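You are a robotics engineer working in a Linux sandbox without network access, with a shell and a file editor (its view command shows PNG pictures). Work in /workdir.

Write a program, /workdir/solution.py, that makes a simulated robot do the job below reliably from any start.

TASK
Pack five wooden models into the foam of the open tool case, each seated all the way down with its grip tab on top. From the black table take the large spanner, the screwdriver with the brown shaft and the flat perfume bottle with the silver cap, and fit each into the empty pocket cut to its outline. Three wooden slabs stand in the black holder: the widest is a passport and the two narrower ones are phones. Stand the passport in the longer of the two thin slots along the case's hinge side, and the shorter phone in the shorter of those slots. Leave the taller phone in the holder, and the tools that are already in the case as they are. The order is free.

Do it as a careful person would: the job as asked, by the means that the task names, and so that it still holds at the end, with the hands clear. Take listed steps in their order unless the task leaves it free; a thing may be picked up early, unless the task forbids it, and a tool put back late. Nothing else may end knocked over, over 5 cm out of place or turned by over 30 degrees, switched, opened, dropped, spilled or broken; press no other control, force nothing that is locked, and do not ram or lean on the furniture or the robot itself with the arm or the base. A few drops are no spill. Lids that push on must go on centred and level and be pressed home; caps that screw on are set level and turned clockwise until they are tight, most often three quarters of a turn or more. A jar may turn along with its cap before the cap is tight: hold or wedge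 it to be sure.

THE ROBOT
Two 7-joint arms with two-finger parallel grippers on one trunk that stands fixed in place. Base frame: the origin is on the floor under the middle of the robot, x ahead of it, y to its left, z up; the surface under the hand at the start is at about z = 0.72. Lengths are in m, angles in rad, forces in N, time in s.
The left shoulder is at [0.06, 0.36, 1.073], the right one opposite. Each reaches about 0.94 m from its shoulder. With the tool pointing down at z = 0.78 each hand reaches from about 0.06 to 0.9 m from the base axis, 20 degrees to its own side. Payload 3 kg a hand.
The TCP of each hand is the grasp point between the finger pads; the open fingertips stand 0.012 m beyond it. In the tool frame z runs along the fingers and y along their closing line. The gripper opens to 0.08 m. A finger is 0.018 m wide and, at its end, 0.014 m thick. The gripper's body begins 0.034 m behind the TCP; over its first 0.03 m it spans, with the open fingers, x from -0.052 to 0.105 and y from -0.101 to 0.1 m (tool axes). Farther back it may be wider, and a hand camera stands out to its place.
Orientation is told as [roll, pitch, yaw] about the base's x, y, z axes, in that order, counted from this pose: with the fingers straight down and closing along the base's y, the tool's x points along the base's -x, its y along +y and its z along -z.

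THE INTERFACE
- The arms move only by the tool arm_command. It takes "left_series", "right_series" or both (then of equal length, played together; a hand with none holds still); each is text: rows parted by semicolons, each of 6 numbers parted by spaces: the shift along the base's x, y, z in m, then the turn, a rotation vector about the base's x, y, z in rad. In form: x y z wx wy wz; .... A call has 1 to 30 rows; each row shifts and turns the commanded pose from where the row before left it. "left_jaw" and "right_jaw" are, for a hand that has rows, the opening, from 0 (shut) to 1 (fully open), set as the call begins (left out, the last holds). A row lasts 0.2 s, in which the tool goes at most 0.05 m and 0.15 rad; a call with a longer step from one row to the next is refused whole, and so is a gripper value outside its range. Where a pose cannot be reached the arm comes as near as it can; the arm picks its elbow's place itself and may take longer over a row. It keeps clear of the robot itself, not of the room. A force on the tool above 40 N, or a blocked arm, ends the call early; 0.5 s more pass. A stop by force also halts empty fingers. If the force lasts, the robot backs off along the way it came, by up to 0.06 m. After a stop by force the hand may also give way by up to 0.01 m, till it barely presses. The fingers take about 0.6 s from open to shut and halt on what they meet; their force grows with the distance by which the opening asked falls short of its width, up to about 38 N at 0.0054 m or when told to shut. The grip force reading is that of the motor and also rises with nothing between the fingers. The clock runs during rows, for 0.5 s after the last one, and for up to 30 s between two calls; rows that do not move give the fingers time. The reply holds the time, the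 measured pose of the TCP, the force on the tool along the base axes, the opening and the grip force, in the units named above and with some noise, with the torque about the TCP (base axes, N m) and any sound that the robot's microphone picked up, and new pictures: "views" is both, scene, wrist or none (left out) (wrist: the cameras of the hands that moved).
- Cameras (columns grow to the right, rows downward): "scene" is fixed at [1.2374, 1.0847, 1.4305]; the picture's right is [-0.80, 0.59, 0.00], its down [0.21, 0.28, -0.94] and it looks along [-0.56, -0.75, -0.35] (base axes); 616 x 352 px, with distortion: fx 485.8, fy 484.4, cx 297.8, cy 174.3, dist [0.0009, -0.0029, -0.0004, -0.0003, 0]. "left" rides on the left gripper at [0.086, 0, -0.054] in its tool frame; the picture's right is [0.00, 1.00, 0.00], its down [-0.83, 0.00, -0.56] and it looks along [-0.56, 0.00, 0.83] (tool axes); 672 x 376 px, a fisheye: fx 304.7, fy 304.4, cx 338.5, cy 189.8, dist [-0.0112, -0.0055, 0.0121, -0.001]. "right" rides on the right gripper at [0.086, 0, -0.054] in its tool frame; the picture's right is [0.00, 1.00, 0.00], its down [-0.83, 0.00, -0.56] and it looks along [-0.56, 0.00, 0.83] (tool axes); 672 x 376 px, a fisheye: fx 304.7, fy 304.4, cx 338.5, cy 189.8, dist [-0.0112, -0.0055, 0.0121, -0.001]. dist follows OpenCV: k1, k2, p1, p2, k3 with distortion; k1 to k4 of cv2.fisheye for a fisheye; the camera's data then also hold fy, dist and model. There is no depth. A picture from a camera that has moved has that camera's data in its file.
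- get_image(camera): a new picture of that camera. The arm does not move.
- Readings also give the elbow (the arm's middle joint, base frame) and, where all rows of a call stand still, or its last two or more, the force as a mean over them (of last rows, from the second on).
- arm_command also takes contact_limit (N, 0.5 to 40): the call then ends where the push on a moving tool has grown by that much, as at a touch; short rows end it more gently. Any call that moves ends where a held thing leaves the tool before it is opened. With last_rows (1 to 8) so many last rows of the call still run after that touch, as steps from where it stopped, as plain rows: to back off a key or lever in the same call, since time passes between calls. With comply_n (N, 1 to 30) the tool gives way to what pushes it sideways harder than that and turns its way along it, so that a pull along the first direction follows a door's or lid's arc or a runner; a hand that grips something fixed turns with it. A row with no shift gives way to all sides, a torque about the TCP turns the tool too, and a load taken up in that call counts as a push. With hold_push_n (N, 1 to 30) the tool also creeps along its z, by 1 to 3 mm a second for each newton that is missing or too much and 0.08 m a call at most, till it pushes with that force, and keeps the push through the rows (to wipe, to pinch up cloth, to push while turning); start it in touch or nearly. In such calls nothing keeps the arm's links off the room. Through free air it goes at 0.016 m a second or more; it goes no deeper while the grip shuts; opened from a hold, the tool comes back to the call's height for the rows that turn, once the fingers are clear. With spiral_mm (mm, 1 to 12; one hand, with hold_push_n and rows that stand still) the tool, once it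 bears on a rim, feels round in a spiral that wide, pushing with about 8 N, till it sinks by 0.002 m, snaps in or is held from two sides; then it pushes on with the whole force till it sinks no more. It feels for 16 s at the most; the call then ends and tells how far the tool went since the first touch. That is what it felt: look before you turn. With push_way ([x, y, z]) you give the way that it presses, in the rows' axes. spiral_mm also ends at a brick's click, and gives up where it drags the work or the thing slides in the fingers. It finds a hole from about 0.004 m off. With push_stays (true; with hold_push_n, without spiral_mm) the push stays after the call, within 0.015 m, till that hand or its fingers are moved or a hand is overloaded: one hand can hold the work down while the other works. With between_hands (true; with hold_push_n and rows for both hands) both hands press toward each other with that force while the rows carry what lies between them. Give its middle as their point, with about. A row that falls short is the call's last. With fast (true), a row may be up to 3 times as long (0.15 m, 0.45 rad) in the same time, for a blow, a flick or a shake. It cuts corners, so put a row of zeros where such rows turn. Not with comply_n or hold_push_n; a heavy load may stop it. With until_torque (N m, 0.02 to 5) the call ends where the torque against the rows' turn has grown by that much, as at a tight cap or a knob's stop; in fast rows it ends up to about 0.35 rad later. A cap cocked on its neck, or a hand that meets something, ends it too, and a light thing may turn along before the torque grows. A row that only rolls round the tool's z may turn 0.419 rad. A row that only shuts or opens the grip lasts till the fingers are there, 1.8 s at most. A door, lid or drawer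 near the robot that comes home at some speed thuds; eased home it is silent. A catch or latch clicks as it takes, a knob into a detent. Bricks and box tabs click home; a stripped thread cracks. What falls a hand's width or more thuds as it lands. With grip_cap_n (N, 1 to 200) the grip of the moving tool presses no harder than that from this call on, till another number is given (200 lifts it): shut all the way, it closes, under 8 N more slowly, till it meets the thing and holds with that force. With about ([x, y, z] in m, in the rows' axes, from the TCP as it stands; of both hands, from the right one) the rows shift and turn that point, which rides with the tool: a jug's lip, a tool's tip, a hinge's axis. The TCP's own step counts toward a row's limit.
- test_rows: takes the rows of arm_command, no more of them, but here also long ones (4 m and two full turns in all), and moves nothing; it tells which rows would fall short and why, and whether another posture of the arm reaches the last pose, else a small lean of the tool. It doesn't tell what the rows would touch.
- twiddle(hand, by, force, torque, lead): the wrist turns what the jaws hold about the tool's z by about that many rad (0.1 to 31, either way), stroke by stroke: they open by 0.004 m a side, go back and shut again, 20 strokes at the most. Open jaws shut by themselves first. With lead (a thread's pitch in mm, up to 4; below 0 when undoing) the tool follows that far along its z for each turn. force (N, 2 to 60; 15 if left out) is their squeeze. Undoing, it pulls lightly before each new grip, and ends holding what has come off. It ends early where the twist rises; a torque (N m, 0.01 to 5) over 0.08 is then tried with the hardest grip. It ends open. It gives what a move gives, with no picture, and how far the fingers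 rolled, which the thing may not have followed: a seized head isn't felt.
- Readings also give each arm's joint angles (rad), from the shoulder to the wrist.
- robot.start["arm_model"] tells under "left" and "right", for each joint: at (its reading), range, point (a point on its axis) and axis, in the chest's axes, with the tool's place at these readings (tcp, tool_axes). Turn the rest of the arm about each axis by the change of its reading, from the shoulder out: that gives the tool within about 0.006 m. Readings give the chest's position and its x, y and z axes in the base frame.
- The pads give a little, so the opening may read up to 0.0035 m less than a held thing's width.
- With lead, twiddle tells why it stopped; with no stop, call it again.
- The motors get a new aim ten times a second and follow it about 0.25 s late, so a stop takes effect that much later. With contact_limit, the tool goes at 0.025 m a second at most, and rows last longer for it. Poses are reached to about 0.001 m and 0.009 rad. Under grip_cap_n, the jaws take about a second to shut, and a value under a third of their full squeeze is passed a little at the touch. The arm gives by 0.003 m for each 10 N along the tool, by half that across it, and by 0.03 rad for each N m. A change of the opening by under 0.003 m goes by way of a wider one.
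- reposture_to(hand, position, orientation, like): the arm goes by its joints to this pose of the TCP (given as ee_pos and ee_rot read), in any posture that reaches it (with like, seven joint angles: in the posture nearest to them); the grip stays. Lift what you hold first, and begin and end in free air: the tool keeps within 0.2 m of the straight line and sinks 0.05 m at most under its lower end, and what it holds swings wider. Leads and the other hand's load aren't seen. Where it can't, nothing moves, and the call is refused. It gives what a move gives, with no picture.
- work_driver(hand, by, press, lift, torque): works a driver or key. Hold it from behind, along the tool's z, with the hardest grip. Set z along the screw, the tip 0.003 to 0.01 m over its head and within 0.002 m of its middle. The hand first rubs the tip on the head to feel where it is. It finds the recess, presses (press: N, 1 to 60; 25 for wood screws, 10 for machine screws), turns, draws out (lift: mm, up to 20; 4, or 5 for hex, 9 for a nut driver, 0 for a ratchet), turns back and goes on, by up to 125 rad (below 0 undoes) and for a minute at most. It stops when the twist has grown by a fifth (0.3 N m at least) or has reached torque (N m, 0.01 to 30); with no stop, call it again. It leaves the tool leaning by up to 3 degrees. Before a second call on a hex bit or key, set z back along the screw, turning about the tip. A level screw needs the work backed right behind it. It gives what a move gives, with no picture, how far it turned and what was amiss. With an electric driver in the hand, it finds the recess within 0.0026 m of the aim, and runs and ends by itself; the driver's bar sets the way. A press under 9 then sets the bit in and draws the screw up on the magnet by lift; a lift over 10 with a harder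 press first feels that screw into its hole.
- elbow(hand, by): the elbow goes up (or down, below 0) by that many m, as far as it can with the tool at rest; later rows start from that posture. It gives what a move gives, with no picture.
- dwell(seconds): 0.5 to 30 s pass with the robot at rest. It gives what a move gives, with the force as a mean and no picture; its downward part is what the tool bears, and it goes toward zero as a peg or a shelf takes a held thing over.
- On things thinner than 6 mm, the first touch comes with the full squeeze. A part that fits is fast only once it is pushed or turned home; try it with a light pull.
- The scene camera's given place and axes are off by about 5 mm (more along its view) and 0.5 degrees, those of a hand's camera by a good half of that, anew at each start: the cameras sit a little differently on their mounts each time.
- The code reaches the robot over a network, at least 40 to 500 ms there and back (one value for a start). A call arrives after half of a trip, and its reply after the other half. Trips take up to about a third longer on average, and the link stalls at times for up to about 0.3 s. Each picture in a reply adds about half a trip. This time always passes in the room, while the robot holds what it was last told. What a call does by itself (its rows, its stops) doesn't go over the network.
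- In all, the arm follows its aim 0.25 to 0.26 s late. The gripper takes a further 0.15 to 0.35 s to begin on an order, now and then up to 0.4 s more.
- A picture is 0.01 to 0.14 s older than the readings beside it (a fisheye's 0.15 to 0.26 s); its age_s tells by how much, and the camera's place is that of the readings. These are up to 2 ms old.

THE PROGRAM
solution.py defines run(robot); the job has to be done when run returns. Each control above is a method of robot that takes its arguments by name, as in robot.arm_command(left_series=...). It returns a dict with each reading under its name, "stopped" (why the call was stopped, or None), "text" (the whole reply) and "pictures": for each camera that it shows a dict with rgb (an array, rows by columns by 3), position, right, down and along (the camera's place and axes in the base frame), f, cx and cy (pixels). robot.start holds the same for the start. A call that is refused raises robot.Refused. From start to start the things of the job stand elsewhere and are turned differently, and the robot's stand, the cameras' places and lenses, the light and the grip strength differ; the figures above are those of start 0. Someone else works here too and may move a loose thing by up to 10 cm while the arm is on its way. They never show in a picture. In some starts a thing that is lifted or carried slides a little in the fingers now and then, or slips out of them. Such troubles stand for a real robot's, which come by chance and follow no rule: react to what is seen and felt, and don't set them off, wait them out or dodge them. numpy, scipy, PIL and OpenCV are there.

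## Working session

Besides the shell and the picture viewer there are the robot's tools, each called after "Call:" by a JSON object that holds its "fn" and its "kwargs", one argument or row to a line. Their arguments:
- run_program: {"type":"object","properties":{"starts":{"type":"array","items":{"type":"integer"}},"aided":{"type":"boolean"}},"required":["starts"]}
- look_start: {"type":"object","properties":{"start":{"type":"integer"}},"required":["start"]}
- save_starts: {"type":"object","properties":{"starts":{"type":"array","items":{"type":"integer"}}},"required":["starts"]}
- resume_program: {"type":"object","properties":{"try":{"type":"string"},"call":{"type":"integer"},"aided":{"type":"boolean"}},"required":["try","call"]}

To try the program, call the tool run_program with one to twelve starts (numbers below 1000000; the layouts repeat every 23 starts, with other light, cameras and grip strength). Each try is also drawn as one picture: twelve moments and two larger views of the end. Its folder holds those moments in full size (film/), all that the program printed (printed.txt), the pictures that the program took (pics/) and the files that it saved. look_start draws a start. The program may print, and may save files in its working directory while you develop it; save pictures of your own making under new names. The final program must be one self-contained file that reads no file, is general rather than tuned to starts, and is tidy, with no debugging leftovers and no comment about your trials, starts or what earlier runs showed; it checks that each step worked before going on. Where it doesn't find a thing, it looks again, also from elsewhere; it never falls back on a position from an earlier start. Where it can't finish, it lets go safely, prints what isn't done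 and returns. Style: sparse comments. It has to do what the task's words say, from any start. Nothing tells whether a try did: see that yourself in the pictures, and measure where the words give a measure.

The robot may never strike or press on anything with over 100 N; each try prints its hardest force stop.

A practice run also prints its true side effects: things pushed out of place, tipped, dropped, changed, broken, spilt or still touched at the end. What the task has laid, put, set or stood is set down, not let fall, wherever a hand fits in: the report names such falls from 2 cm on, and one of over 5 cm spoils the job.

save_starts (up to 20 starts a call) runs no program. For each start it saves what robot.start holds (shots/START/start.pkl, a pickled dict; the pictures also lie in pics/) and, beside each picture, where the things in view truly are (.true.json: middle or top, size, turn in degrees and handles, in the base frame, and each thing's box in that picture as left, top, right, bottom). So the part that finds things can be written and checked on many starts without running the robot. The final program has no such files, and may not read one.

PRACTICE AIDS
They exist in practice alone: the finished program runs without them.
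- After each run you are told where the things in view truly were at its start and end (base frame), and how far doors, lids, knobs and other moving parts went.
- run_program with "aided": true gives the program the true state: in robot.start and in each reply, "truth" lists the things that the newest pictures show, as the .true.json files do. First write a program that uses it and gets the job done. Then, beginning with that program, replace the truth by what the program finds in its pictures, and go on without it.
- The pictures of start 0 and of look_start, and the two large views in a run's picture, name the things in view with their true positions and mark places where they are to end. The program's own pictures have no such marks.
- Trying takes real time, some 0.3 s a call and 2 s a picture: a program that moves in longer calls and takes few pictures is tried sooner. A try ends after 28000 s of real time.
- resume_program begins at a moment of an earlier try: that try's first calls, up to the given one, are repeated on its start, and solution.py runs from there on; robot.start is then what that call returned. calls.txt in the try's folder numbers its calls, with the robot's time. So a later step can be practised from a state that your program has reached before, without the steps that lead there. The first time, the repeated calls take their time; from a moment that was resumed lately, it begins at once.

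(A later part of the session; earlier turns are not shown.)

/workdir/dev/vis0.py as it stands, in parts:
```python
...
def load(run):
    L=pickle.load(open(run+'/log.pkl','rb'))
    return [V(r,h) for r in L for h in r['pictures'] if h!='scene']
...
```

```bash
cd /workdir && cat dev/ba2.py solution.py tab.py; python tab.py | head -60; ls pics runs/005_start3 runs/005_start3/pics | head -120; python -c "
import pickle
s=pickle.load(open('shots/0/start.pkl','rb'))
print(s.keys()); print(s['arm_model']); print(s['text'])
"; cat shots/0/pics/*scene.true.json | head -c 3500
```

```text
from fitshapes import *
import copy
def joint(groups,make,P,free,iters=6,rigid=(1,1,1,0,0,1),cal=True,reaches=(4,3,2,2,2,2,2,2),verbose=True):
    """groups: list of dict(views,pose,screens); shape params P; sample count changes handled via signed distance"""
    keys=[(k,i) for k in P for i in range(len(P[k])) if free(k,i)]
    cams=list({id(v.camera):v.camera for g in groups for v in g['views']}.values())
    bias=np.zeros(len(cams)); P0=copy.deepcopy(P)
    from scipy.spatial import cKDTree
    for it in range(iters):
        S=make(P); D=[]
        for k,i in keys:
            Q=copy.deepcopy(P); Q[k][i]+=.02; S2=make(Q)
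            f=lambda e: np.c_[e[:,:3],e[:,3:12]*.004]
            j=cKDTree(f(S2.edges)).query(f(S.edges))[1]; d=S2.edges[j,:3]-S.edges[:,:3]; t=unit(S.edges[:,3:6]+S2.edges[j,3:6])
            d=(d-t*dot(d,t)[:,None])/.02; d[norm(d)>.2]=0
            D.append(np.clip(d,-.003,.003))
        D=np.array(D).reshape(len(keys),len(S.edges),3); n=len(keys)+6*len(groups)+7*len(cams); J=[];F=[];W=[];ids=[]
        for gi,g in enumerate(groups):
            for v in g['views']:
                idx,f,s,p,gr=measure_edges(v,S,g['pose'],g.get('screens',Boxes()),reaches[it]); ci=[c is v.camera for c in cams].index(True)
                j=np.zeros((len(idx),n)); j[:,:len(keys)]=np.einsum('kni,ni->nk',D[:,idx],gr@g['pose'][:3,:3])
                o=len(keys)+6*gi; j[:,o:o+6]=twist_rows(g['pose'],p,gr)*g.get('rigid',rigid)
                o=len(keys)+6*len(groups)+7*ci; j[:,o:o+6]=-twist_rows(v.frame,p,gr)*cal; j[:,o+6]=1
                J.append(j);F.append(f-bias[ci]);W.append(np.clip((s-1)/4,0,1)); ids.append(np.full(len(f),len(ids)))
        J=np.concatenate(J);F=np.concatenate(F);W=np.concatenate(W);ids=np.concatenate(ids)
        pr=np.r_[np.full(len(keys),1/3.**2),np.full(6*len(groups),1/.05**2),np.tile([1/.01**2]*6+[1/.2**2],len(cams))]
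        x=np.zeros(n)
        for sc in (1,.7,.5,.4):
            w=W/(1+((F-J@x)/sc)**2); H=J.T@(J*w[:,None])+np.diag(pr); x=np.linalg.solve(H,J.T@(w*F))
        for (k,i),d in zip(keys,x): P[k][i]+=d
        for gi,g in enumerate(groups): d=x[len(keys)+6*gi:][:6]; g['pose']=g['pose']@pose(d[:3],d[3:])
        for ci,c in enumerate(cams): d=x[len(keys)+6*len(groups)+7*ci:][:7]; c.mount=c.mount@pose(d[:3],d[3:6]); bias[ci]+=d[6]
        r=F-J@x
    if verbose:
        print('median',np.median(abs(r)),'bias',bias,'per view',np.array([np.median(abs(r[ids==i])) for i in np.unique(ids)]))
        for g in groups: print(origin(g['pose'])*1e3,rotvec(g['pose'])/DEG)
        for c in cams: print((inverse(Camera().mount)@c.mount)[:3,3]*1e3,rotvec(c.mount)*1e3)
        for k in P: print(k,np.array(P[k]))
    return P
if __name__=='__main__':
    G=[];C={}
    cams,vs=loadviews('../runs/005_start3'); C['005']=cams
    F=foam(FOAM0)
    for h,sl in (('left',slice(0,12)),('right',slice(21,35))):
        f=Fit(vs[sl],F,pose((.863,-.077,.929)),(20,20,3,.01,.01,2),calibrate=True); G.append(dict(views=vs[sl],pose=f.pose))
    cams,vs=loadviews('../runs/004_start0'); C['004']=cams
    for h,idx in (('left',(0,1,4)),('right',(-3,-2,-1))):
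        W=[vs[i] for i in idx]; f=Fit(W,F,pose((.913,-.077,.929)),(20,20,1,.01,.01,2),calibrate=True); G.append(dict(views=W,pose=f.pose))
    P=joint(G[:2],foam,copy.deepcopy(FOAM0),lambda k,i:k!='rim' and (k,i) not in (('dr',0),('sp',3)))
    joint(G[2:],foam,P,lambda k,i:False,rigid=(1,1,0,0,0,1),verbose=False)
    pickle.dump((P,C),open('foam.pkl','wb'))
exec(open('/workdir/dev/base.py').read())
def run(robot):
    b=B(robot)
    b.move('right',[.40,-.4,1.2],ori(0))
    for p,yaw,tilt in [([.62,.05,1.12],0,0),([.68,.0,1.08],0,-15),([.72,.04,1.1],-45,0),([.72,.04,1.08],-90,-10),([.66,-.06,1.07],-90,0),([.72,0,1.09],-135,10),([.74,0,1.09],-170,20),([.70,0,1.1],-90,0),([.66,-.05,1.1],0,0),([.68,-.03,1.1],45,0),([.68,-.03,1.08],80,-15),([.6,0.1,1.15],0,0)]:
        b.move('left',p,ori(yaw,tilt),'wrist')
    b.move('left',[.45,.2,1.1],ori(0))
    for p,yaw,tilt in [([.38,.2,.93],0,-20),([.38,.2,.90],-80,0),([.36,.12,.90],-80,-10),([.36,.1,.92],-130,0),([.36,.1,.92],-60,10),([.36,.05,1.0],-80,10),([.36,.1,.95],0,-25),([.33,.15,.92],60,0),([.33,.2,.9],90,-10)]:
        b.move('left',p,ori(yaw,tilt),'wrist')
    b.move('left',[.45,.3,1.15],ori(0)); b.move('left',[.4,.5,1.15],ori(0))
    b.move('right',[.5,-.15,1.2],ori(0))
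    for p,yaw,tilt in [([.66,-.14,1.12],0,0),([.74,-.17,1.07],0,-15),([.78,-.17,1.06],0,0),([.74,-.12,1.08],45,0),([.74,-.14,1.07],90,-10),([.76,-.05,1.07],90,0),([.76,-.14,1.08],135,0),([.78,-.16,1.07],180,15),([.7,-.14,1.07],180,0),([.7,-.1,1.12],90,0),([.68,-.1,1.1],0,0),([.72,-.12,1.08],-45,0),([.72,-.15,1.07],-80,-10),([.6,-.1,1.2],0,0)]:
        b.move('right',p,ori(yaw,tilt),'wrist')
    b.move('right',[.4,-.18,1.15],ori(0))
    for p,yaw,tilt in [([.36,-.18,1.0],0,0),([.4,-.12,1.0],0,-25),([.36,-.2,1.0],45,0),([.36,-.25,1.0],90,0),([.36,-.12,.98],90,0),([.36,-.18,1.0],135,0),([.38,-.18,1.0],180,0),([.36,-.18,1.02],90,-20),([.36,-.18,1.0],0,10),([.36,-.18,1.0],-45,0),([.36,-.2,1.0],-90,0),([.33,-.02,.98],0,-20),([.33,-.0,.96],60,0)]:
        b.move('right',p,ori(yaw,tilt),'wrist')
    b.save()
import json,pickle,glob,collections
rows=collections.defaultdict(list)
for s in range(23):
    th={}
    for f in glob.glob(f'shots/{s}/pics/*.true.json'):
        for t in json.load(open(f))['things']: th[t['name']]=t
    for n,t in th.items():
        rows[n].append((s,t.get('centre',t.get('top')),t.get('yaw'),t.get('tilt'),t.get('size'),t.get('foot_top_z'),t.get('pivot')))
    d=pickle.load(open(f'shots/{s}/start.pkl','rb'))
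    rows['robot'].append((s,d['left_ee_pos'],d['right_ee_pos'],d['chest position'],d['pictures']['scene']['position'].tolist(),d['pictures']['left']['f'],d['pictures']['right']['f']))
for n,r in rows.items():
    print(n)
    for x in r: print('  ',*[y for y in x if y is not None])
large wooden spanner
   0 [0.441, 0.346, 0.738] -92.0 0 [0.261, 0.067, 0.037] [0.72, 0.757]
   1 [0.427, 0.008, 0.738] -90.0 0 [0.261, 0.067, 0.037] [0.72, 0.757]
   2 [0.353, 0.188, 0.738] 2.0 0 [0.261, 0.067, 0.037] [0.72, 0.757]
   3 [0.432, 0.201, 0.738] -77.0 0 [0.261, 0.067, 0.037] [0.72, 0.757]
   4 [0.469, -0.088, 0.738] -93.0 0 [0.261, 0.067, 0.037] [0.72, 0.757]
   5 [0.434, 0.134, 0.738] 13.0 0 [0.261, 0.067, 0.037] [0.72, 0.757]
   6 [0.303, 0.245, 0.738] -81.0 0 [0.261, 0.067, 0.037] [0.72, 0.757]
   7 [0.446, 0.196, 0.738] 120.0 0 [0.261, 0.067, 0.037] [0.72, 0.757]
   8 [0.442, 0.117, 0.738] -70.0 0 [0.261, 0.067, 0.037] [0.72, 0.757]
   9 [0.531, 0.075, 0.738] -59.0 0 [0.261, 0.067, 0.037] [0.72, 0.757]
   10 [0.496, 0.025, 0.738] 112.0 0 [0.261, 0.067, 0.037] [0.72, 0.757]
   11 [0.418, 0.219, 0.738] -99.0 0 [0.261, 0.067, 0.037] [0.72, 0.757]
   12 [0.478, 0.079, 0.738] -130.0 0 [0.261, 0.067, 0.037] [0.72, 0.757]
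   13 [0.474, -0.016, 0.738] 130.0 0 [0.261, 0.067, 0.037] [0.72, 0.757]
   14 [0.569, 0.158, 0.738] -174.0 0 [0.261, 0.067, 0.037] [0.72, 0.757]
   15 [0.383, 0.259, 0.738] 79.0 0 [0.261, 0.067, 0.037] [0.72, 0.757]
   16 [0.398, 0.014, 0.738] 91.0 0 [0.261, 0.067, 0.037] [0.72, 0.757]
   17 [0.273, 0.15, 0.738] 82.0 0 [0.261, 0.067, 0.037] [0.72, 0.757]
   18 [0.507, 0.05, 0.738] 110.0 0 [0.261, 0.067, 0.037] [0.72, 0.757]
   19 [0.36, 0.205, 0.738] 177.0 0 [0.261, 0.067, 0.037] [0.72, 0.757]
   20 [0.464, 0.205, 0.738] -125.0 0 [0.261, 0.067, 0.037] [0.72, 0.757]
   21 [0.491, 0.158, 0.738] 10.0 0 [0.261, 0.067, 0.037] [0.72, 0.757]
   22 [0.49, 0.081, 0.738] 82.0 0 [0.261, 0.067, 0.037] [0.72, 0.757]
large spanner pocket
   0 [0.788, -0.018, 0.912] 1.0 [0.268, 0.074]
   1 [0.738, -0.118, 0.912] 1.0 [0.268, 0.074]
   2 [0.788, -0.018, 0.912] 1.0 [0.268, 0.074]
   3 [0.738, -0.018, 0.912] 1.0 [0.268, 0.074]
   4 [0.738, -0.118, 0.912] 1.0 [0.268, 0.074]
   5 [0.788, -0.068, 0.912] 1.0 [0.268, 0.074]
   6 [0.788, -0.068, 0.912] 1.0 [0.268, 0.074]
   7 [0.788, -0.118, 0.912] 1.0 [0.268, 0.074]
   8 [0.738, -0.118, 0.912] 1.0 [0.268, 0.074]
   9 [0.788, -0.068, 0.912] 1.0 [0.268, 0.074]
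   10 [0.788, -0.118, 0.912] 1.0 [0.268, 0.074]
   11 [0.838, -0.118, 0.912] 1.0 [0.268, 0.074]
   12 [0.738, -0.118, 0.912] 1.0 [0.268, 0.074]
   13 [0.738, -0.118, 0.912] 1.0 [0.268, 0.074]
   14 [0.838, -0.118, 0.912] 1.0 [0.268, 0.074]
   15 [0.838, -0.018, 0.912] 1.0 [0.268, 0.074]
   16 [0.738, -0.118, 0.912] 1.0 [0.268, 0.074]
   17 [0.738, -0.118, 0.912] 1.0 [0.268, 0.074]
   18 [0.788, -0.068, 0.912] 1.0 [0.268, 0.074]
   19 [0.738, -0.018, 0.912] 1.0 [0.268, 0.074]
   20 [0.738, -0.018, 0.912] 1.0 [0.268, 0.074]
   21 [0.738, -0.068, 0.912] 1.0 [0.268, 0.074]
   22 [0.788, -0.068, 0.912] 1.0 [0.268, 0.074]
wooden screwdriver
   0 [0.318, 0.253, 0.746] -70.0 0 [0.217, 0.041, 0.053] [0.72, 0.773]
   1 [0.353, 0.396, 0.746] -37.0 0 [0.217, 0.041, 0.053] [0.72, 0.773]
   2 [0.365, 0.45, 0.746] -127.0 0 [0.217, 0.041, 0.053] [0.72, 0.773]
   3 [0.296, 0.229, 0.746] -84.0 0 [0.217, 0.041, 0.053] [0.72, 0.773]
   4 [0.303, 0.278, 0.746] 165.0 0 [0.217, 0.041, 0.053] [0.72, 0.773]
   5 [0.353, 0.34, 0.746] 154.0 0 [0.217, 0.041, 0.053] [0.72, 0.773]
   6 [0.498, 0.485, 0.746] 179.0 0 [0.217, 0.041, 0.053] [0.72, 0.773]
   7 [0.504, 0.444, 0.746] 25.0 0 [0.217, 0.041, 0.053] [0.72, 0.773]
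   8 [0.315, 0.314, 0.746] -166.0 0 [0.217, 0.041, 0.053] [0.72, 0.773]
   9 [0.423, 0.336, 0.746] 10.0 0 [0.217, 0.041, 0.053] [0.72, 0.773]
   10 [0.371, 0.292, 0.746] -13.0 0 [0.217, 0.041, 0.053] [0.72, 0.773]
pics:
m.png
s0.png

runs/005_start3:
calls.txt
film
film.png
log.pkl
pics
printed.txt
solution.py

runs/005_start3/pics:
000_left.json
000_left.png
000_right.json
000_right.png
000_scene.json
000_scene.png
002_left.json
002_left.png
003_left.json
003_left.png
005_left.json
005_left.png
006_left.json
006_left.png
007_left.json
007_left.png
009_left.json
009_left.png
010_left.json
010_left.png
011_left.json
011_left.png
013_left.json
013_left.png
014_left.json
014_left.png
016_left.json
016_left.png
017_left.json
017_left.png
020_left.json
020_left.png
021_left.json
021_left.png
023_left.json
023_left.png
024_left.json
024_left.png
025_left.json
025_left.png
027_left.json
027_left.png
028_left.json
028_left.png
029_left.json
029_left.png
031_left.json
031_left.png
036_right.json
036_right.png
038_right.json
038_right.png
039_right.json
039_right.png
040_right.json
040_right.png
042_right.json
042_right.png
043_right.json
043_right.png
044_right.json
044_right.png
046_right.json
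046_right.png
047_right.json
047_right.png
048_right.json
048_right.png
050_right.json
050_right.png
051_right.json
051_right.png
053_right.json
053_right.png
054_right.json
054_right.png
057_right.json
057_right.png
058_right.json
058_right.png
060_right.json
060_right.png
061_right.json
061_right.png
062_right.json
062_right.png
064_right.json
064_right.png
065_right.json
065_right.png
066_right.json
066_right.png
068_right.json
068_right.png
069_right.json
069_right.png
070_right.json
070_right.png
072_right.json
072_right.png
073_right.json
073_right.png
dict_keys(['stopped', 'text', 'clock', 'left_ee_pos', 'left_ee_rot', 'left_force', 'left_ft_torque', 'left_width', 'left_finger_force', 'left_joint angles', 'left_elbow', 'right_ee_pos', 'right_ee_rot', 'right_force', 'right_ft_torque', 'right_width', 'right_finger_force', 'right_joint angles', 'right_elbow', 'chest position', 'chest axes', 'pictures', 'arm_model'])
{'left': {'at': [0.03735, -0.03543, 0.09111, 1.85214, 0.00332, 1.32488, 0.12741], 'range': [[-2.86234, 2.86234], [-1.72788, 1.72788], [-2.86234, 2.86234], [0.10472, 3.03687], [-2.86234, 2.86234], [-0.57596, 3.12414], [-3.64774, 2.07694]], 'point': [[0.06, 0.36, 0.0], [0.06, 0.36, 0.0], [0.0488, 0.3604, 0.3158], [0.1306, 0.3498, 0.3187], [0.5199, 0.2996, 0.3052], [0.5199, 0.2996, 0.3052], [0.6071, 0.2884, 0.1982]], 'axis': [[0.0, 0.0, -1.0], [0.0373, 0.9993, 0.0], [0.0355, -0.0013, -0.9994], [0.1281, 0.9918, 0.0032], [-0.962, 0.1235, 0.2435], [0.1273, 0.9919, 0.0], [0.0, 0.0, 1.0]], 'slides': [False, False, False, False, False, False, False], 'tcp': [0.6071, 0.2884, 0.0982], 'tool_axes': [[-1.0, 0.0003, 0.0], [0.0003, 1.0, 0.0], [0.0, 0.0, -1.0]]}, 'right': {'at': [0.09128, -0.40527, 0.13142, 2.20121, 0.05306, 1.34321, 0.20036], 'range': [[-2.86234, 2.86234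], [-1.72788, 1.72788], [-2.86234, 2.86234], [0.10472, 3.03687], [-2.86234, 2.86234], [-0.57596, 3.12414], [-3.64774, 2.07694]], 'point': [[0.06, -0.36, 0.0], [0.06, -0.36, 0.0], [-0.0641, -0.3714, 0.2904], [0.0098, -0.3537, 0.3226], [0.3938, -0.2713, 0.3161], [0.3938, -0.2713, 0.3161], [0.48, -0.2539, 0.2091]], 'axis': [[0.0, 0.0, 1.0], [-0.0911, 0.9958, 0.0], [-0.3926, -0.0359, 0.919], [-0.2103, 0.9763, -0.0517], [0.9547, 0.1937, -0.2259], [-0.1989, 0.98, 0.0], [-0.0003, -0.0001, -1.0]], 'slides': [False, False, False, False, False, False, False], 'tcp': [0.48, -0.2539, 0.1091], 'tool_axes': [[-1.0, 0.0002, 0.0003], [0.0002, 1.0, -0.0001], [-0.0003, -0.0001, -1.0]]}}
clock: 0.0
left_ee_pos: [0.6072, 0.2885, 1.1713]
left_ee_rot: [0.0, 0.0, 0.0]
left_force: [-0.6, 0.1, -0.5]
left_ft_torque: [0.0, 0.01, 0.02]
left_width: 0.0799
left_finger_force: 0.0
left_joint angles: [0.037, -0.035, 0.091, 1.852, 0.003, 1.325, 0.127]
left_elbow: [0.1305, 0.3482, 1.3946]
right_ee_pos: [0.48, -0.2539, 1.1822]
right_ee_rot: [0.0, 0.0, 0.0]
right_force: [0.0, -0.4, 0.5]
right_ft_torque: [0.02, 0.0, 0.03]
right_width: 0.0802
right_finger_force: 0.1
right_joint angles: [0.091, -0.405, 0.131, 2.201, 0.052, 1.344, 0.201]
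right_elbow: [0.011, -0.3542, 1.3952]
chest position: [-0.0001, -0.0, 1.0729]
chest axes: [[1.0, -0.0002, 0.0], [0.0002, 1.0, 0.0], [0.0, 0.0, 1.0]]
{"time_s": 0.0, "things": [{"name": "large wooden spanner", "centre": [0.441, 0.346, 0.738], "size": [0.261, 0.067, 0.037], "yaw": -92.0, "tilt": 0, "foot_top_z": [0.72, 0.757], "box": [341, 262, 422, 317]}, {"name": "large spanner pocket", "top": [0.788, -0.018, 0.912], "size": [0.268, 0.074], "yaw": 1.0}, {"name": "wooden screwdriver", "centre": [0.318, 0.253, 0.746], "size": [0.217, 0.041, 0.053], "yaw": -70.0, "tilt": 0, "foot_top_z": [0.72, 0.773], "box": [351, 244, 427, 274]}, {"name": "screwdriver pocket", "top": [0.776, 0.055, 0.898], "size": [0.223, 0.052], "yaw": 180.0}, {"name": "wooden passport", "centre": [0.408, -0.113, 0.817], "size": [0.092, 0.012, 0.147], "yaw": -90.0, "tilt": 0, "foot_top_z": [0.744, 0.891], "box": [276, 174, 296, 208]}, {"name": "small wooden phone", "centre": [0.408, -0.256, 0.818], "size": [0.072, 0.01, 0.149], "yaw": -90.0, "tilt": 0, "foot_top_z": [0.744, 0.893], "box": [259, 163, 269, 188]}, {"name": "wooden perfume bottle", "centre": [0.349, 0.058, 0.744], "size": [0.048, 0.094, 0.083], "yaw": -73.0, "tilt": 90, "foot_top_z": [0.72, 0.768], "box": [319, 223, 354, 248]}, {"name": "perfume pocket", "top": [0.706, -0.158, 0.904], "size": [0.097, 0.1], "yaw": -90.0}, {"name": "near stay link", "centre": [0.592, -0.316, 1.077], "handles": [[0.592, -0.279, 1.046]], "moves": "turns", "axis": [1.0, 0.0, 0.0], "pivot": [0.59, -0.26, 1.03], "now": -0.0, "shut_open": [0.0, 178.0], "box": [187, 93, 213, 140]}, {"name": "near stay arm", "centre": [0.588, -0.194, 0.982], "moves": "turns", "axis": [-1.0, 0.0, 0.0], "pivot": [0.59, -0.127, 0.934], "now": -0.0, "shut_open": [-4.0, 175.0], "box": [208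, 132, 234, 177]}, {"name": "near case latch", "centre": [0.733, 0.176, 0.888], "handles": [[0.733, 0.17, 0.861]], "moves": "turns", "axis": [-1.0, 0.0, 0.0], "pivot": [0.733, 0.174, 0.918], "now": 176.0, "shut_open": [0.0, 176.0], "box": [237, 224, 250, 253]}, {"name": "large wooden phone", "centre": [0.436, -0.256, 0.832], "size": [0.072, 0.01, 0.177], "yaw": -90.0, "tilt": 0, "foot_top_z": [0.744, 0.921], "box": [248, 157, 262, 184]}, {"name": "slotted holder", "centre": [0.42, -0.18, 0.759], "size": [0.259, 0.08, 0.079], "yaw": -90.0, "tilt": 0, "foot_top_z": [0.72, 0.799], "box": [295, 203, 304, 232]}]}Traceback (most recent call last):
  File "/workdir/tab.py", line 13, in <module>
    for x in r: print('  ',*[y for y in x if y is not None])
                ~~~~~^^^^^^^^^^^^^^^^^^^^^^^^^^^^^^^^^^^^^^^
BrokenPipeError: [Errno 32] Broken pipe
```

View /workdir/start0/pics/000_scene.png

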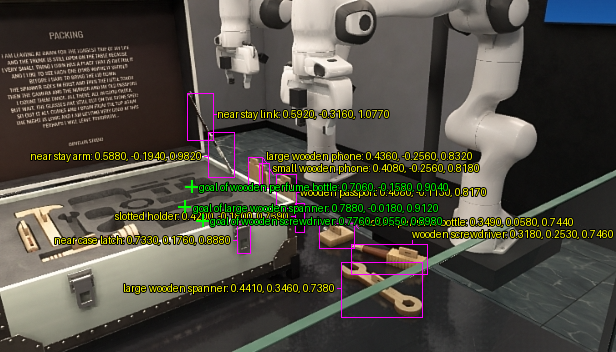

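```bash
cd /workdir && cat dev/mont.py; python dev/mont.py pics/m.png 3 1 runs/005_start3/pics/{000_left,000_right,002_left,003_left,021_left,023_left,036_right,058_right,060_right}.png; python tab.py | sed -n '49,72p;97,200p' | cut -c1-150 | grep -v "^   [0-9]* .*0.097\|0.223" | head -90
```

```text
import sys
from PIL import Image, ImageDraw
def mont(files,out,cols=3,scale=1.0):
    ims=[Image.open(f).convert('RGB') for f in files]
    w,h=[int(v*scale) for v in ims[0].size]
    W=Image.new('RGB',(w*cols,h*((len(ims)+cols-1)//cols)))
    for i,(im,f) in enumerate(zip(ims,files)):
        im=im.resize((w,h),Image.LANCZOS); ImageDraw.Draw(im).text((3,3),'/'.join(f.split('/')[-3::2]),fill=(0,255,0))
        W.paste(im,(w*(i%cols),h*(i//cols)))
    W.save(out)
if __name__=='__main__': mont(sys.argv[4:],sys.argv[1],int(sys.argv[2]),float(sys.argv[3]))
wooden screwdriver
   0 [0.318, 0.253, 0.746] -70.0 0 [0.217, 0.041, 0.053] [0.72, 0.773]
   1 [0.353, 0.396, 0.746] -37.0 0 [0.217, 0.041, 0.053] [0.72, 0.773]
   2 [0.365, 0.45, 0.746] -127.0 0 [0.217, 0.041, 0.053] [0.72, 0.773]
   3 [0.296, 0.229, 0.746] -84.0 0 [0.217, 0.041, 0.053] [0.72, 0.773]
   4 [0.303, 0.278, 0.746] 165.0 0 [0.217, 0.041, 0.053] [0.72, 0.773]
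   5 [0.353, 0.34, 0.746] 154.0 0 [0.217, 0.041, 0.053] [0.72, 0.773]
   6 [0.498, 0.485, 0.746] 179.0 0 [0.217, 0.041, 0.053] [0.72, 0.773]
   7 [0.504, 0.444, 0.746] 25.0 0 [0.217, 0.041, 0.053] [0.72, 0.773]
   8 [0.315, 0.314, 0.746] -166.0 0 [0.217, 0.041, 0.053] [0.72, 0.773]
   9 [0.423, 0.336, 0.746] 10.0 0 [0.217, 0.041, 0.053] [0.72, 0.773]
   10 [0.371, 0.292, 0.746] -13.0 0 [0.217, 0.041, 0.053] [0.72, 0.773]
   11 [0.578, 0.233, 0.746] 62.0 0 [0.217, 0.041, 0.053] [0.72, 0.773]
   12 [0.313, 0.291, 0.746] 31.0 0 [0.217, 0.041, 0.053] [0.72, 0.773]
   13 [0.396, 0.434, 0.746] -93.0 0 [0.217, 0.041, 0.053] [0.72, 0.773]
   14 [0.438, 0.339, 0.746] -3.0 0 [0.217, 0.041, 0.053] [0.72, 0.773]
   15 [0.556, 0.293, 0.746] 45.0 0 [0.217, 0.041, 0.053] [0.72, 0.773]
   16 [0.453, 0.342, 0.746] 16.0 0 [0.217, 0.041, 0.053] [0.72, 0.773]
   17 [0.45, 0.341, 0.746] 56.0 0 [0.217, 0.041, 0.053] [0.72, 0.773]
   18 [0.45, 0.263, 0.746] -170.0 0 [0.217, 0.041, 0.053] [0.72, 0.773]
   19 [0.478, 0.31, 0.746] 14.0 0 [0.217, 0.041, 0.053] [0.72, 0.773]
   20 [0.473, 0.484, 0.746] 46.0 0 [0.217, 0.041, 0.053] [0.72, 0.773]
   21 [0.469, 0.373, 0.746] 60.0 0 [0.217, 0.041, 0.053] [0.72, 0.773]
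   22 [0.406, 0.358, 0.746] 56.0 0 [0.217, 0.041, 0.053] [0.72, 0.773]
wooden passport
   0 [0.408, -0.113, 0.817] -90.0 0 [0.092, 0.012, 0.147] [0.744, 0.891]
   1 [0.358, -0.213, 0.817] -90.0 0 [0.092, 0.012, 0.147] [0.744, 0.891]
   2 [0.408, -0.112, 0.817] -90.0 0 [0.092, 0.012, 0.147] [0.744, 0.891]
   3 [0.358, -0.113, 0.817] -90.0 0 [0.092, 0.012, 0.147] [0.744, 0.891]
   4 [0.358, -0.212, 0.817] -90.0 0 [0.092, 0.012, 0.147] [0.744, 0.891]
   5 [0.408, -0.162, 0.817] -90.0 0 [0.092, 0.012, 0.147] [0.744, 0.891]
   6 [0.408, -0.162, 0.817] -90.0 0 [0.092, 0.012, 0.147] [0.744, 0.891]
   7 [0.408, -0.212, 0.817] -90.0 0 [0.092, 0.012, 0.147] [0.744, 0.891]
   8 [0.358, -0.212, 0.817] -90.0 0 [0.092, 0.012, 0.147] [0.744, 0.891]
   9 [0.408, -0.162, 0.817] -90.0 0 [0.092, 0.012, 0.147] [0.744, 0.891]
   10 [0.408, -0.212, 0.817] -90.0 0 [0.092, 0.012, 0.147] [0.744, 0.891]
   11 [0.458, -0.212, 0.817] -90.0 0 [0.092, 0.012, 0.147] [0.744, 0.891]
   12 [0.358, -0.212, 0.817] -90.0 0 [0.092, 0.012, 0.147] [0.744, 0.891]
   13 [0.358, -0.212, 0.817] -90.0 0 [0.092, 0.012, 0.147] [0.744, 0.891]
   14 [0.458, -0.212, 0.817] -90.0 0 [0.092, 0.012, 0.147] [0.744, 0.891]
   15 [0.458, -0.112, 0.817] -90.0 0 [0.092, 0.012, 0.147] [0.744, 0.891]
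   16 [0.358, -0.213, 0.817] -90.0 0 [0.092, 0.012, 0.147] [0.744, 0.891]
   17 [0.358, -0.212, 0.817] -90.0 0 [0.092, 0.012, 0.147] [0.744, 0.891]
   18 [0.408, -0.162, 0.817] -90.0 0 [0.092, 0.012, 0.147] [0.744, 0.891]
   19 [0.358, -0.113, 0.817] -90.0 0 [0.092, 0.012, 0.147] [0.744, 0.891]
   20 [0.358, -0.113, 0.817] -90.0 0 [0.092, 0.012, 0.147] [0.744, 0.891]
   21 [0.358, -0.162, 0.817] -90.0 0 [0.092, 0.012, 0.147] [0.744, 0.891]
   22 [0.408, -0.162, 0.817] -90.0 0 [0.092, 0.012, 0.147] [0.744, 0.891]
small wooden phone
   0 [0.408, -0.256, 0.818] -90.0 0 [0.072, 0.01, 0.149] [0.744, 0.893]
   1 [0.358, -0.356, 0.818] -90.0 0 [0.072, 0.01, 0.149] [0.744, 0.893]
   2 [0.408, -0.256, 0.818] -90.0 0 [0.072, 0.01, 0.149] [0.744, 0.893]
   3 [0.358, -0.256, 0.818] -90.0 0 [0.072, 0.01, 0.149] [0.744, 0.893]
   4 [0.358, -0.356, 0.818] -90.0 0 [0.072, 0.01, 0.149] [0.744, 0.893]
   5 [0.408, -0.306, 0.818] -90.0 0 [0.072, 0.01, 0.149] [0.744, 0.893]
   6 [0.408, -0.306, 0.818] -90.0 0 [0.072, 0.01, 0.149] [0.744, 0.893]
   7 [0.408, -0.356, 0.818] -90.0 0 [0.072, 0.01, 0.149] [0.744, 0.893]
   8 [0.358, -0.356, 0.818] -90.0 0 [0.072, 0.01, 0.149] [0.744, 0.893]
   9 [0.408, -0.306, 0.818] -90.0 0 [0.072, 0.01, 0.149] [0.744, 0.893]
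   10 [0.408, -0.356, 0.818] -90.0 0 [0.072, 0.01, 0.149] [0.744, 0.893]
   11 [0.458, -0.356, 0.818] -90.0 0 [0.072, 0.01, 0.149] [0.744, 0.893]
   12 [0.358, -0.356, 0.818] -90.0 0 [0.072, 0.01, 0.149] [0.744, 0.893]
   13 [0.358, -0.356, 0.818] -90.0 0 [0.072, 0.01, 0.149] [0.744, 0.893]
   14 [0.458, -0.356, 0.818] -90.0 0 [0.072, 0.01, 0.149] [0.744, 0.893]
   15 [0.458, -0.256, 0.818] -90.0 0 [0.072, 0.01, 0.149] [0.744, 0.893]
   16 [0.358, -0.356, 0.818] -90.0 0 [0.072, 0.01, 0.149] [0.744, 0.893]
   17 [0.358, -0.356, 0.818] -90.0 0 [0.072, 0.01, 0.149] [0.744, 0.893]
   18 [0.408, -0.306, 0.818] -90.0 0 [0.072, 0.01, 0.149] [0.744, 0.893]
   19 [0.358, -0.256, 0.818] -90.0 0 [0.072, 0.01, 0.149] [0.744, 0.893]
   20 [0.358, -0.256, 0.818] -90.0 0 [0.072, 0.01, 0.149] [0.744, 0.893]
   21 [0.358, -0.306, 0.818] -90.0 0 [0.072, 0.01, 0.149] [0.744, 0.893]
   22 [0.408, -0.306, 0.818] -90.0 0 [0.072, 0.01, 0.149] [0.744, 0.893]
wooden perfume bottle
   0 [0.349, 0.058, 0.744] -73.0 90 [0.048, 0.094, 0.083] [0.72, 0.768]
   1 [0.299, -0.042, 0.744] -73.0 90 [0.048, 0.094, 0.083] [0.72, 0.768]
   2 [0.349, 0.059, 0.744] -73.0 90 [0.048, 0.094, 0.083] [0.72, 0.768]
   3 [0.299, 0.058, 0.744] -73.0 90 [0.048, 0.094, 0.083] [0.72, 0.768]
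   4 [0.299, -0.041, 0.744] -73.0 90 [0.048, 0.094, 0.083] [0.72, 0.768]
   5 [0.349, 0.009, 0.744] -73.0 90 [0.048, 0.094, 0.083] [0.72, 0.768]
   6 [0.349, 0.009, 0.744] -73.0 90 [0.048, 0.094, 0.083] [0.72, 0.768]
   7 [0.349, -0.041, 0.744] -73.0 90 [0.048, 0.094, 0.083] [0.72, 0.768]
   8 [0.299, -0.041, 0.744] -73.0 90 [0.048, 0.094, 0.083] [0.72, 0.768]
   9 [0.349, 0.009, 0.744] -73.0 90 [0.048, 0.094, 0.083] [0.72, 0.768]
   10 [0.349, -0.041, 0.744] -73.0 90 [0.048, 0.094, 0.083] [0.72, 0.768]
   11 [0.399, -0.041, 0.744] -73.0 90 [0.048, 0.094, 0.083] [0.72, 0.768]
   12 [0.299, -0.041, 0.744] -73.0 90 [0.048, 0.094, 0.083] [0.72, 0.768]
   13 [0.299, -0.041, 0.744] -73.0 90 [0.048, 0.094, 0.083] [0.72, 0.768]
   14 [0.399, -0.041, 0.744] -73.0 90 [0.048, 0.094, 0.083] [0.72, 0.768]
   15 [0.399, 0.059, 0.744] -73.0 90 [0.048, 0.094, 0.083] [0.72, 0.768]
   16 [0.299, -0.042, 0.744] -73.0 90 [0.048, 0.094, 0.083] [0.72, 0.768]
```

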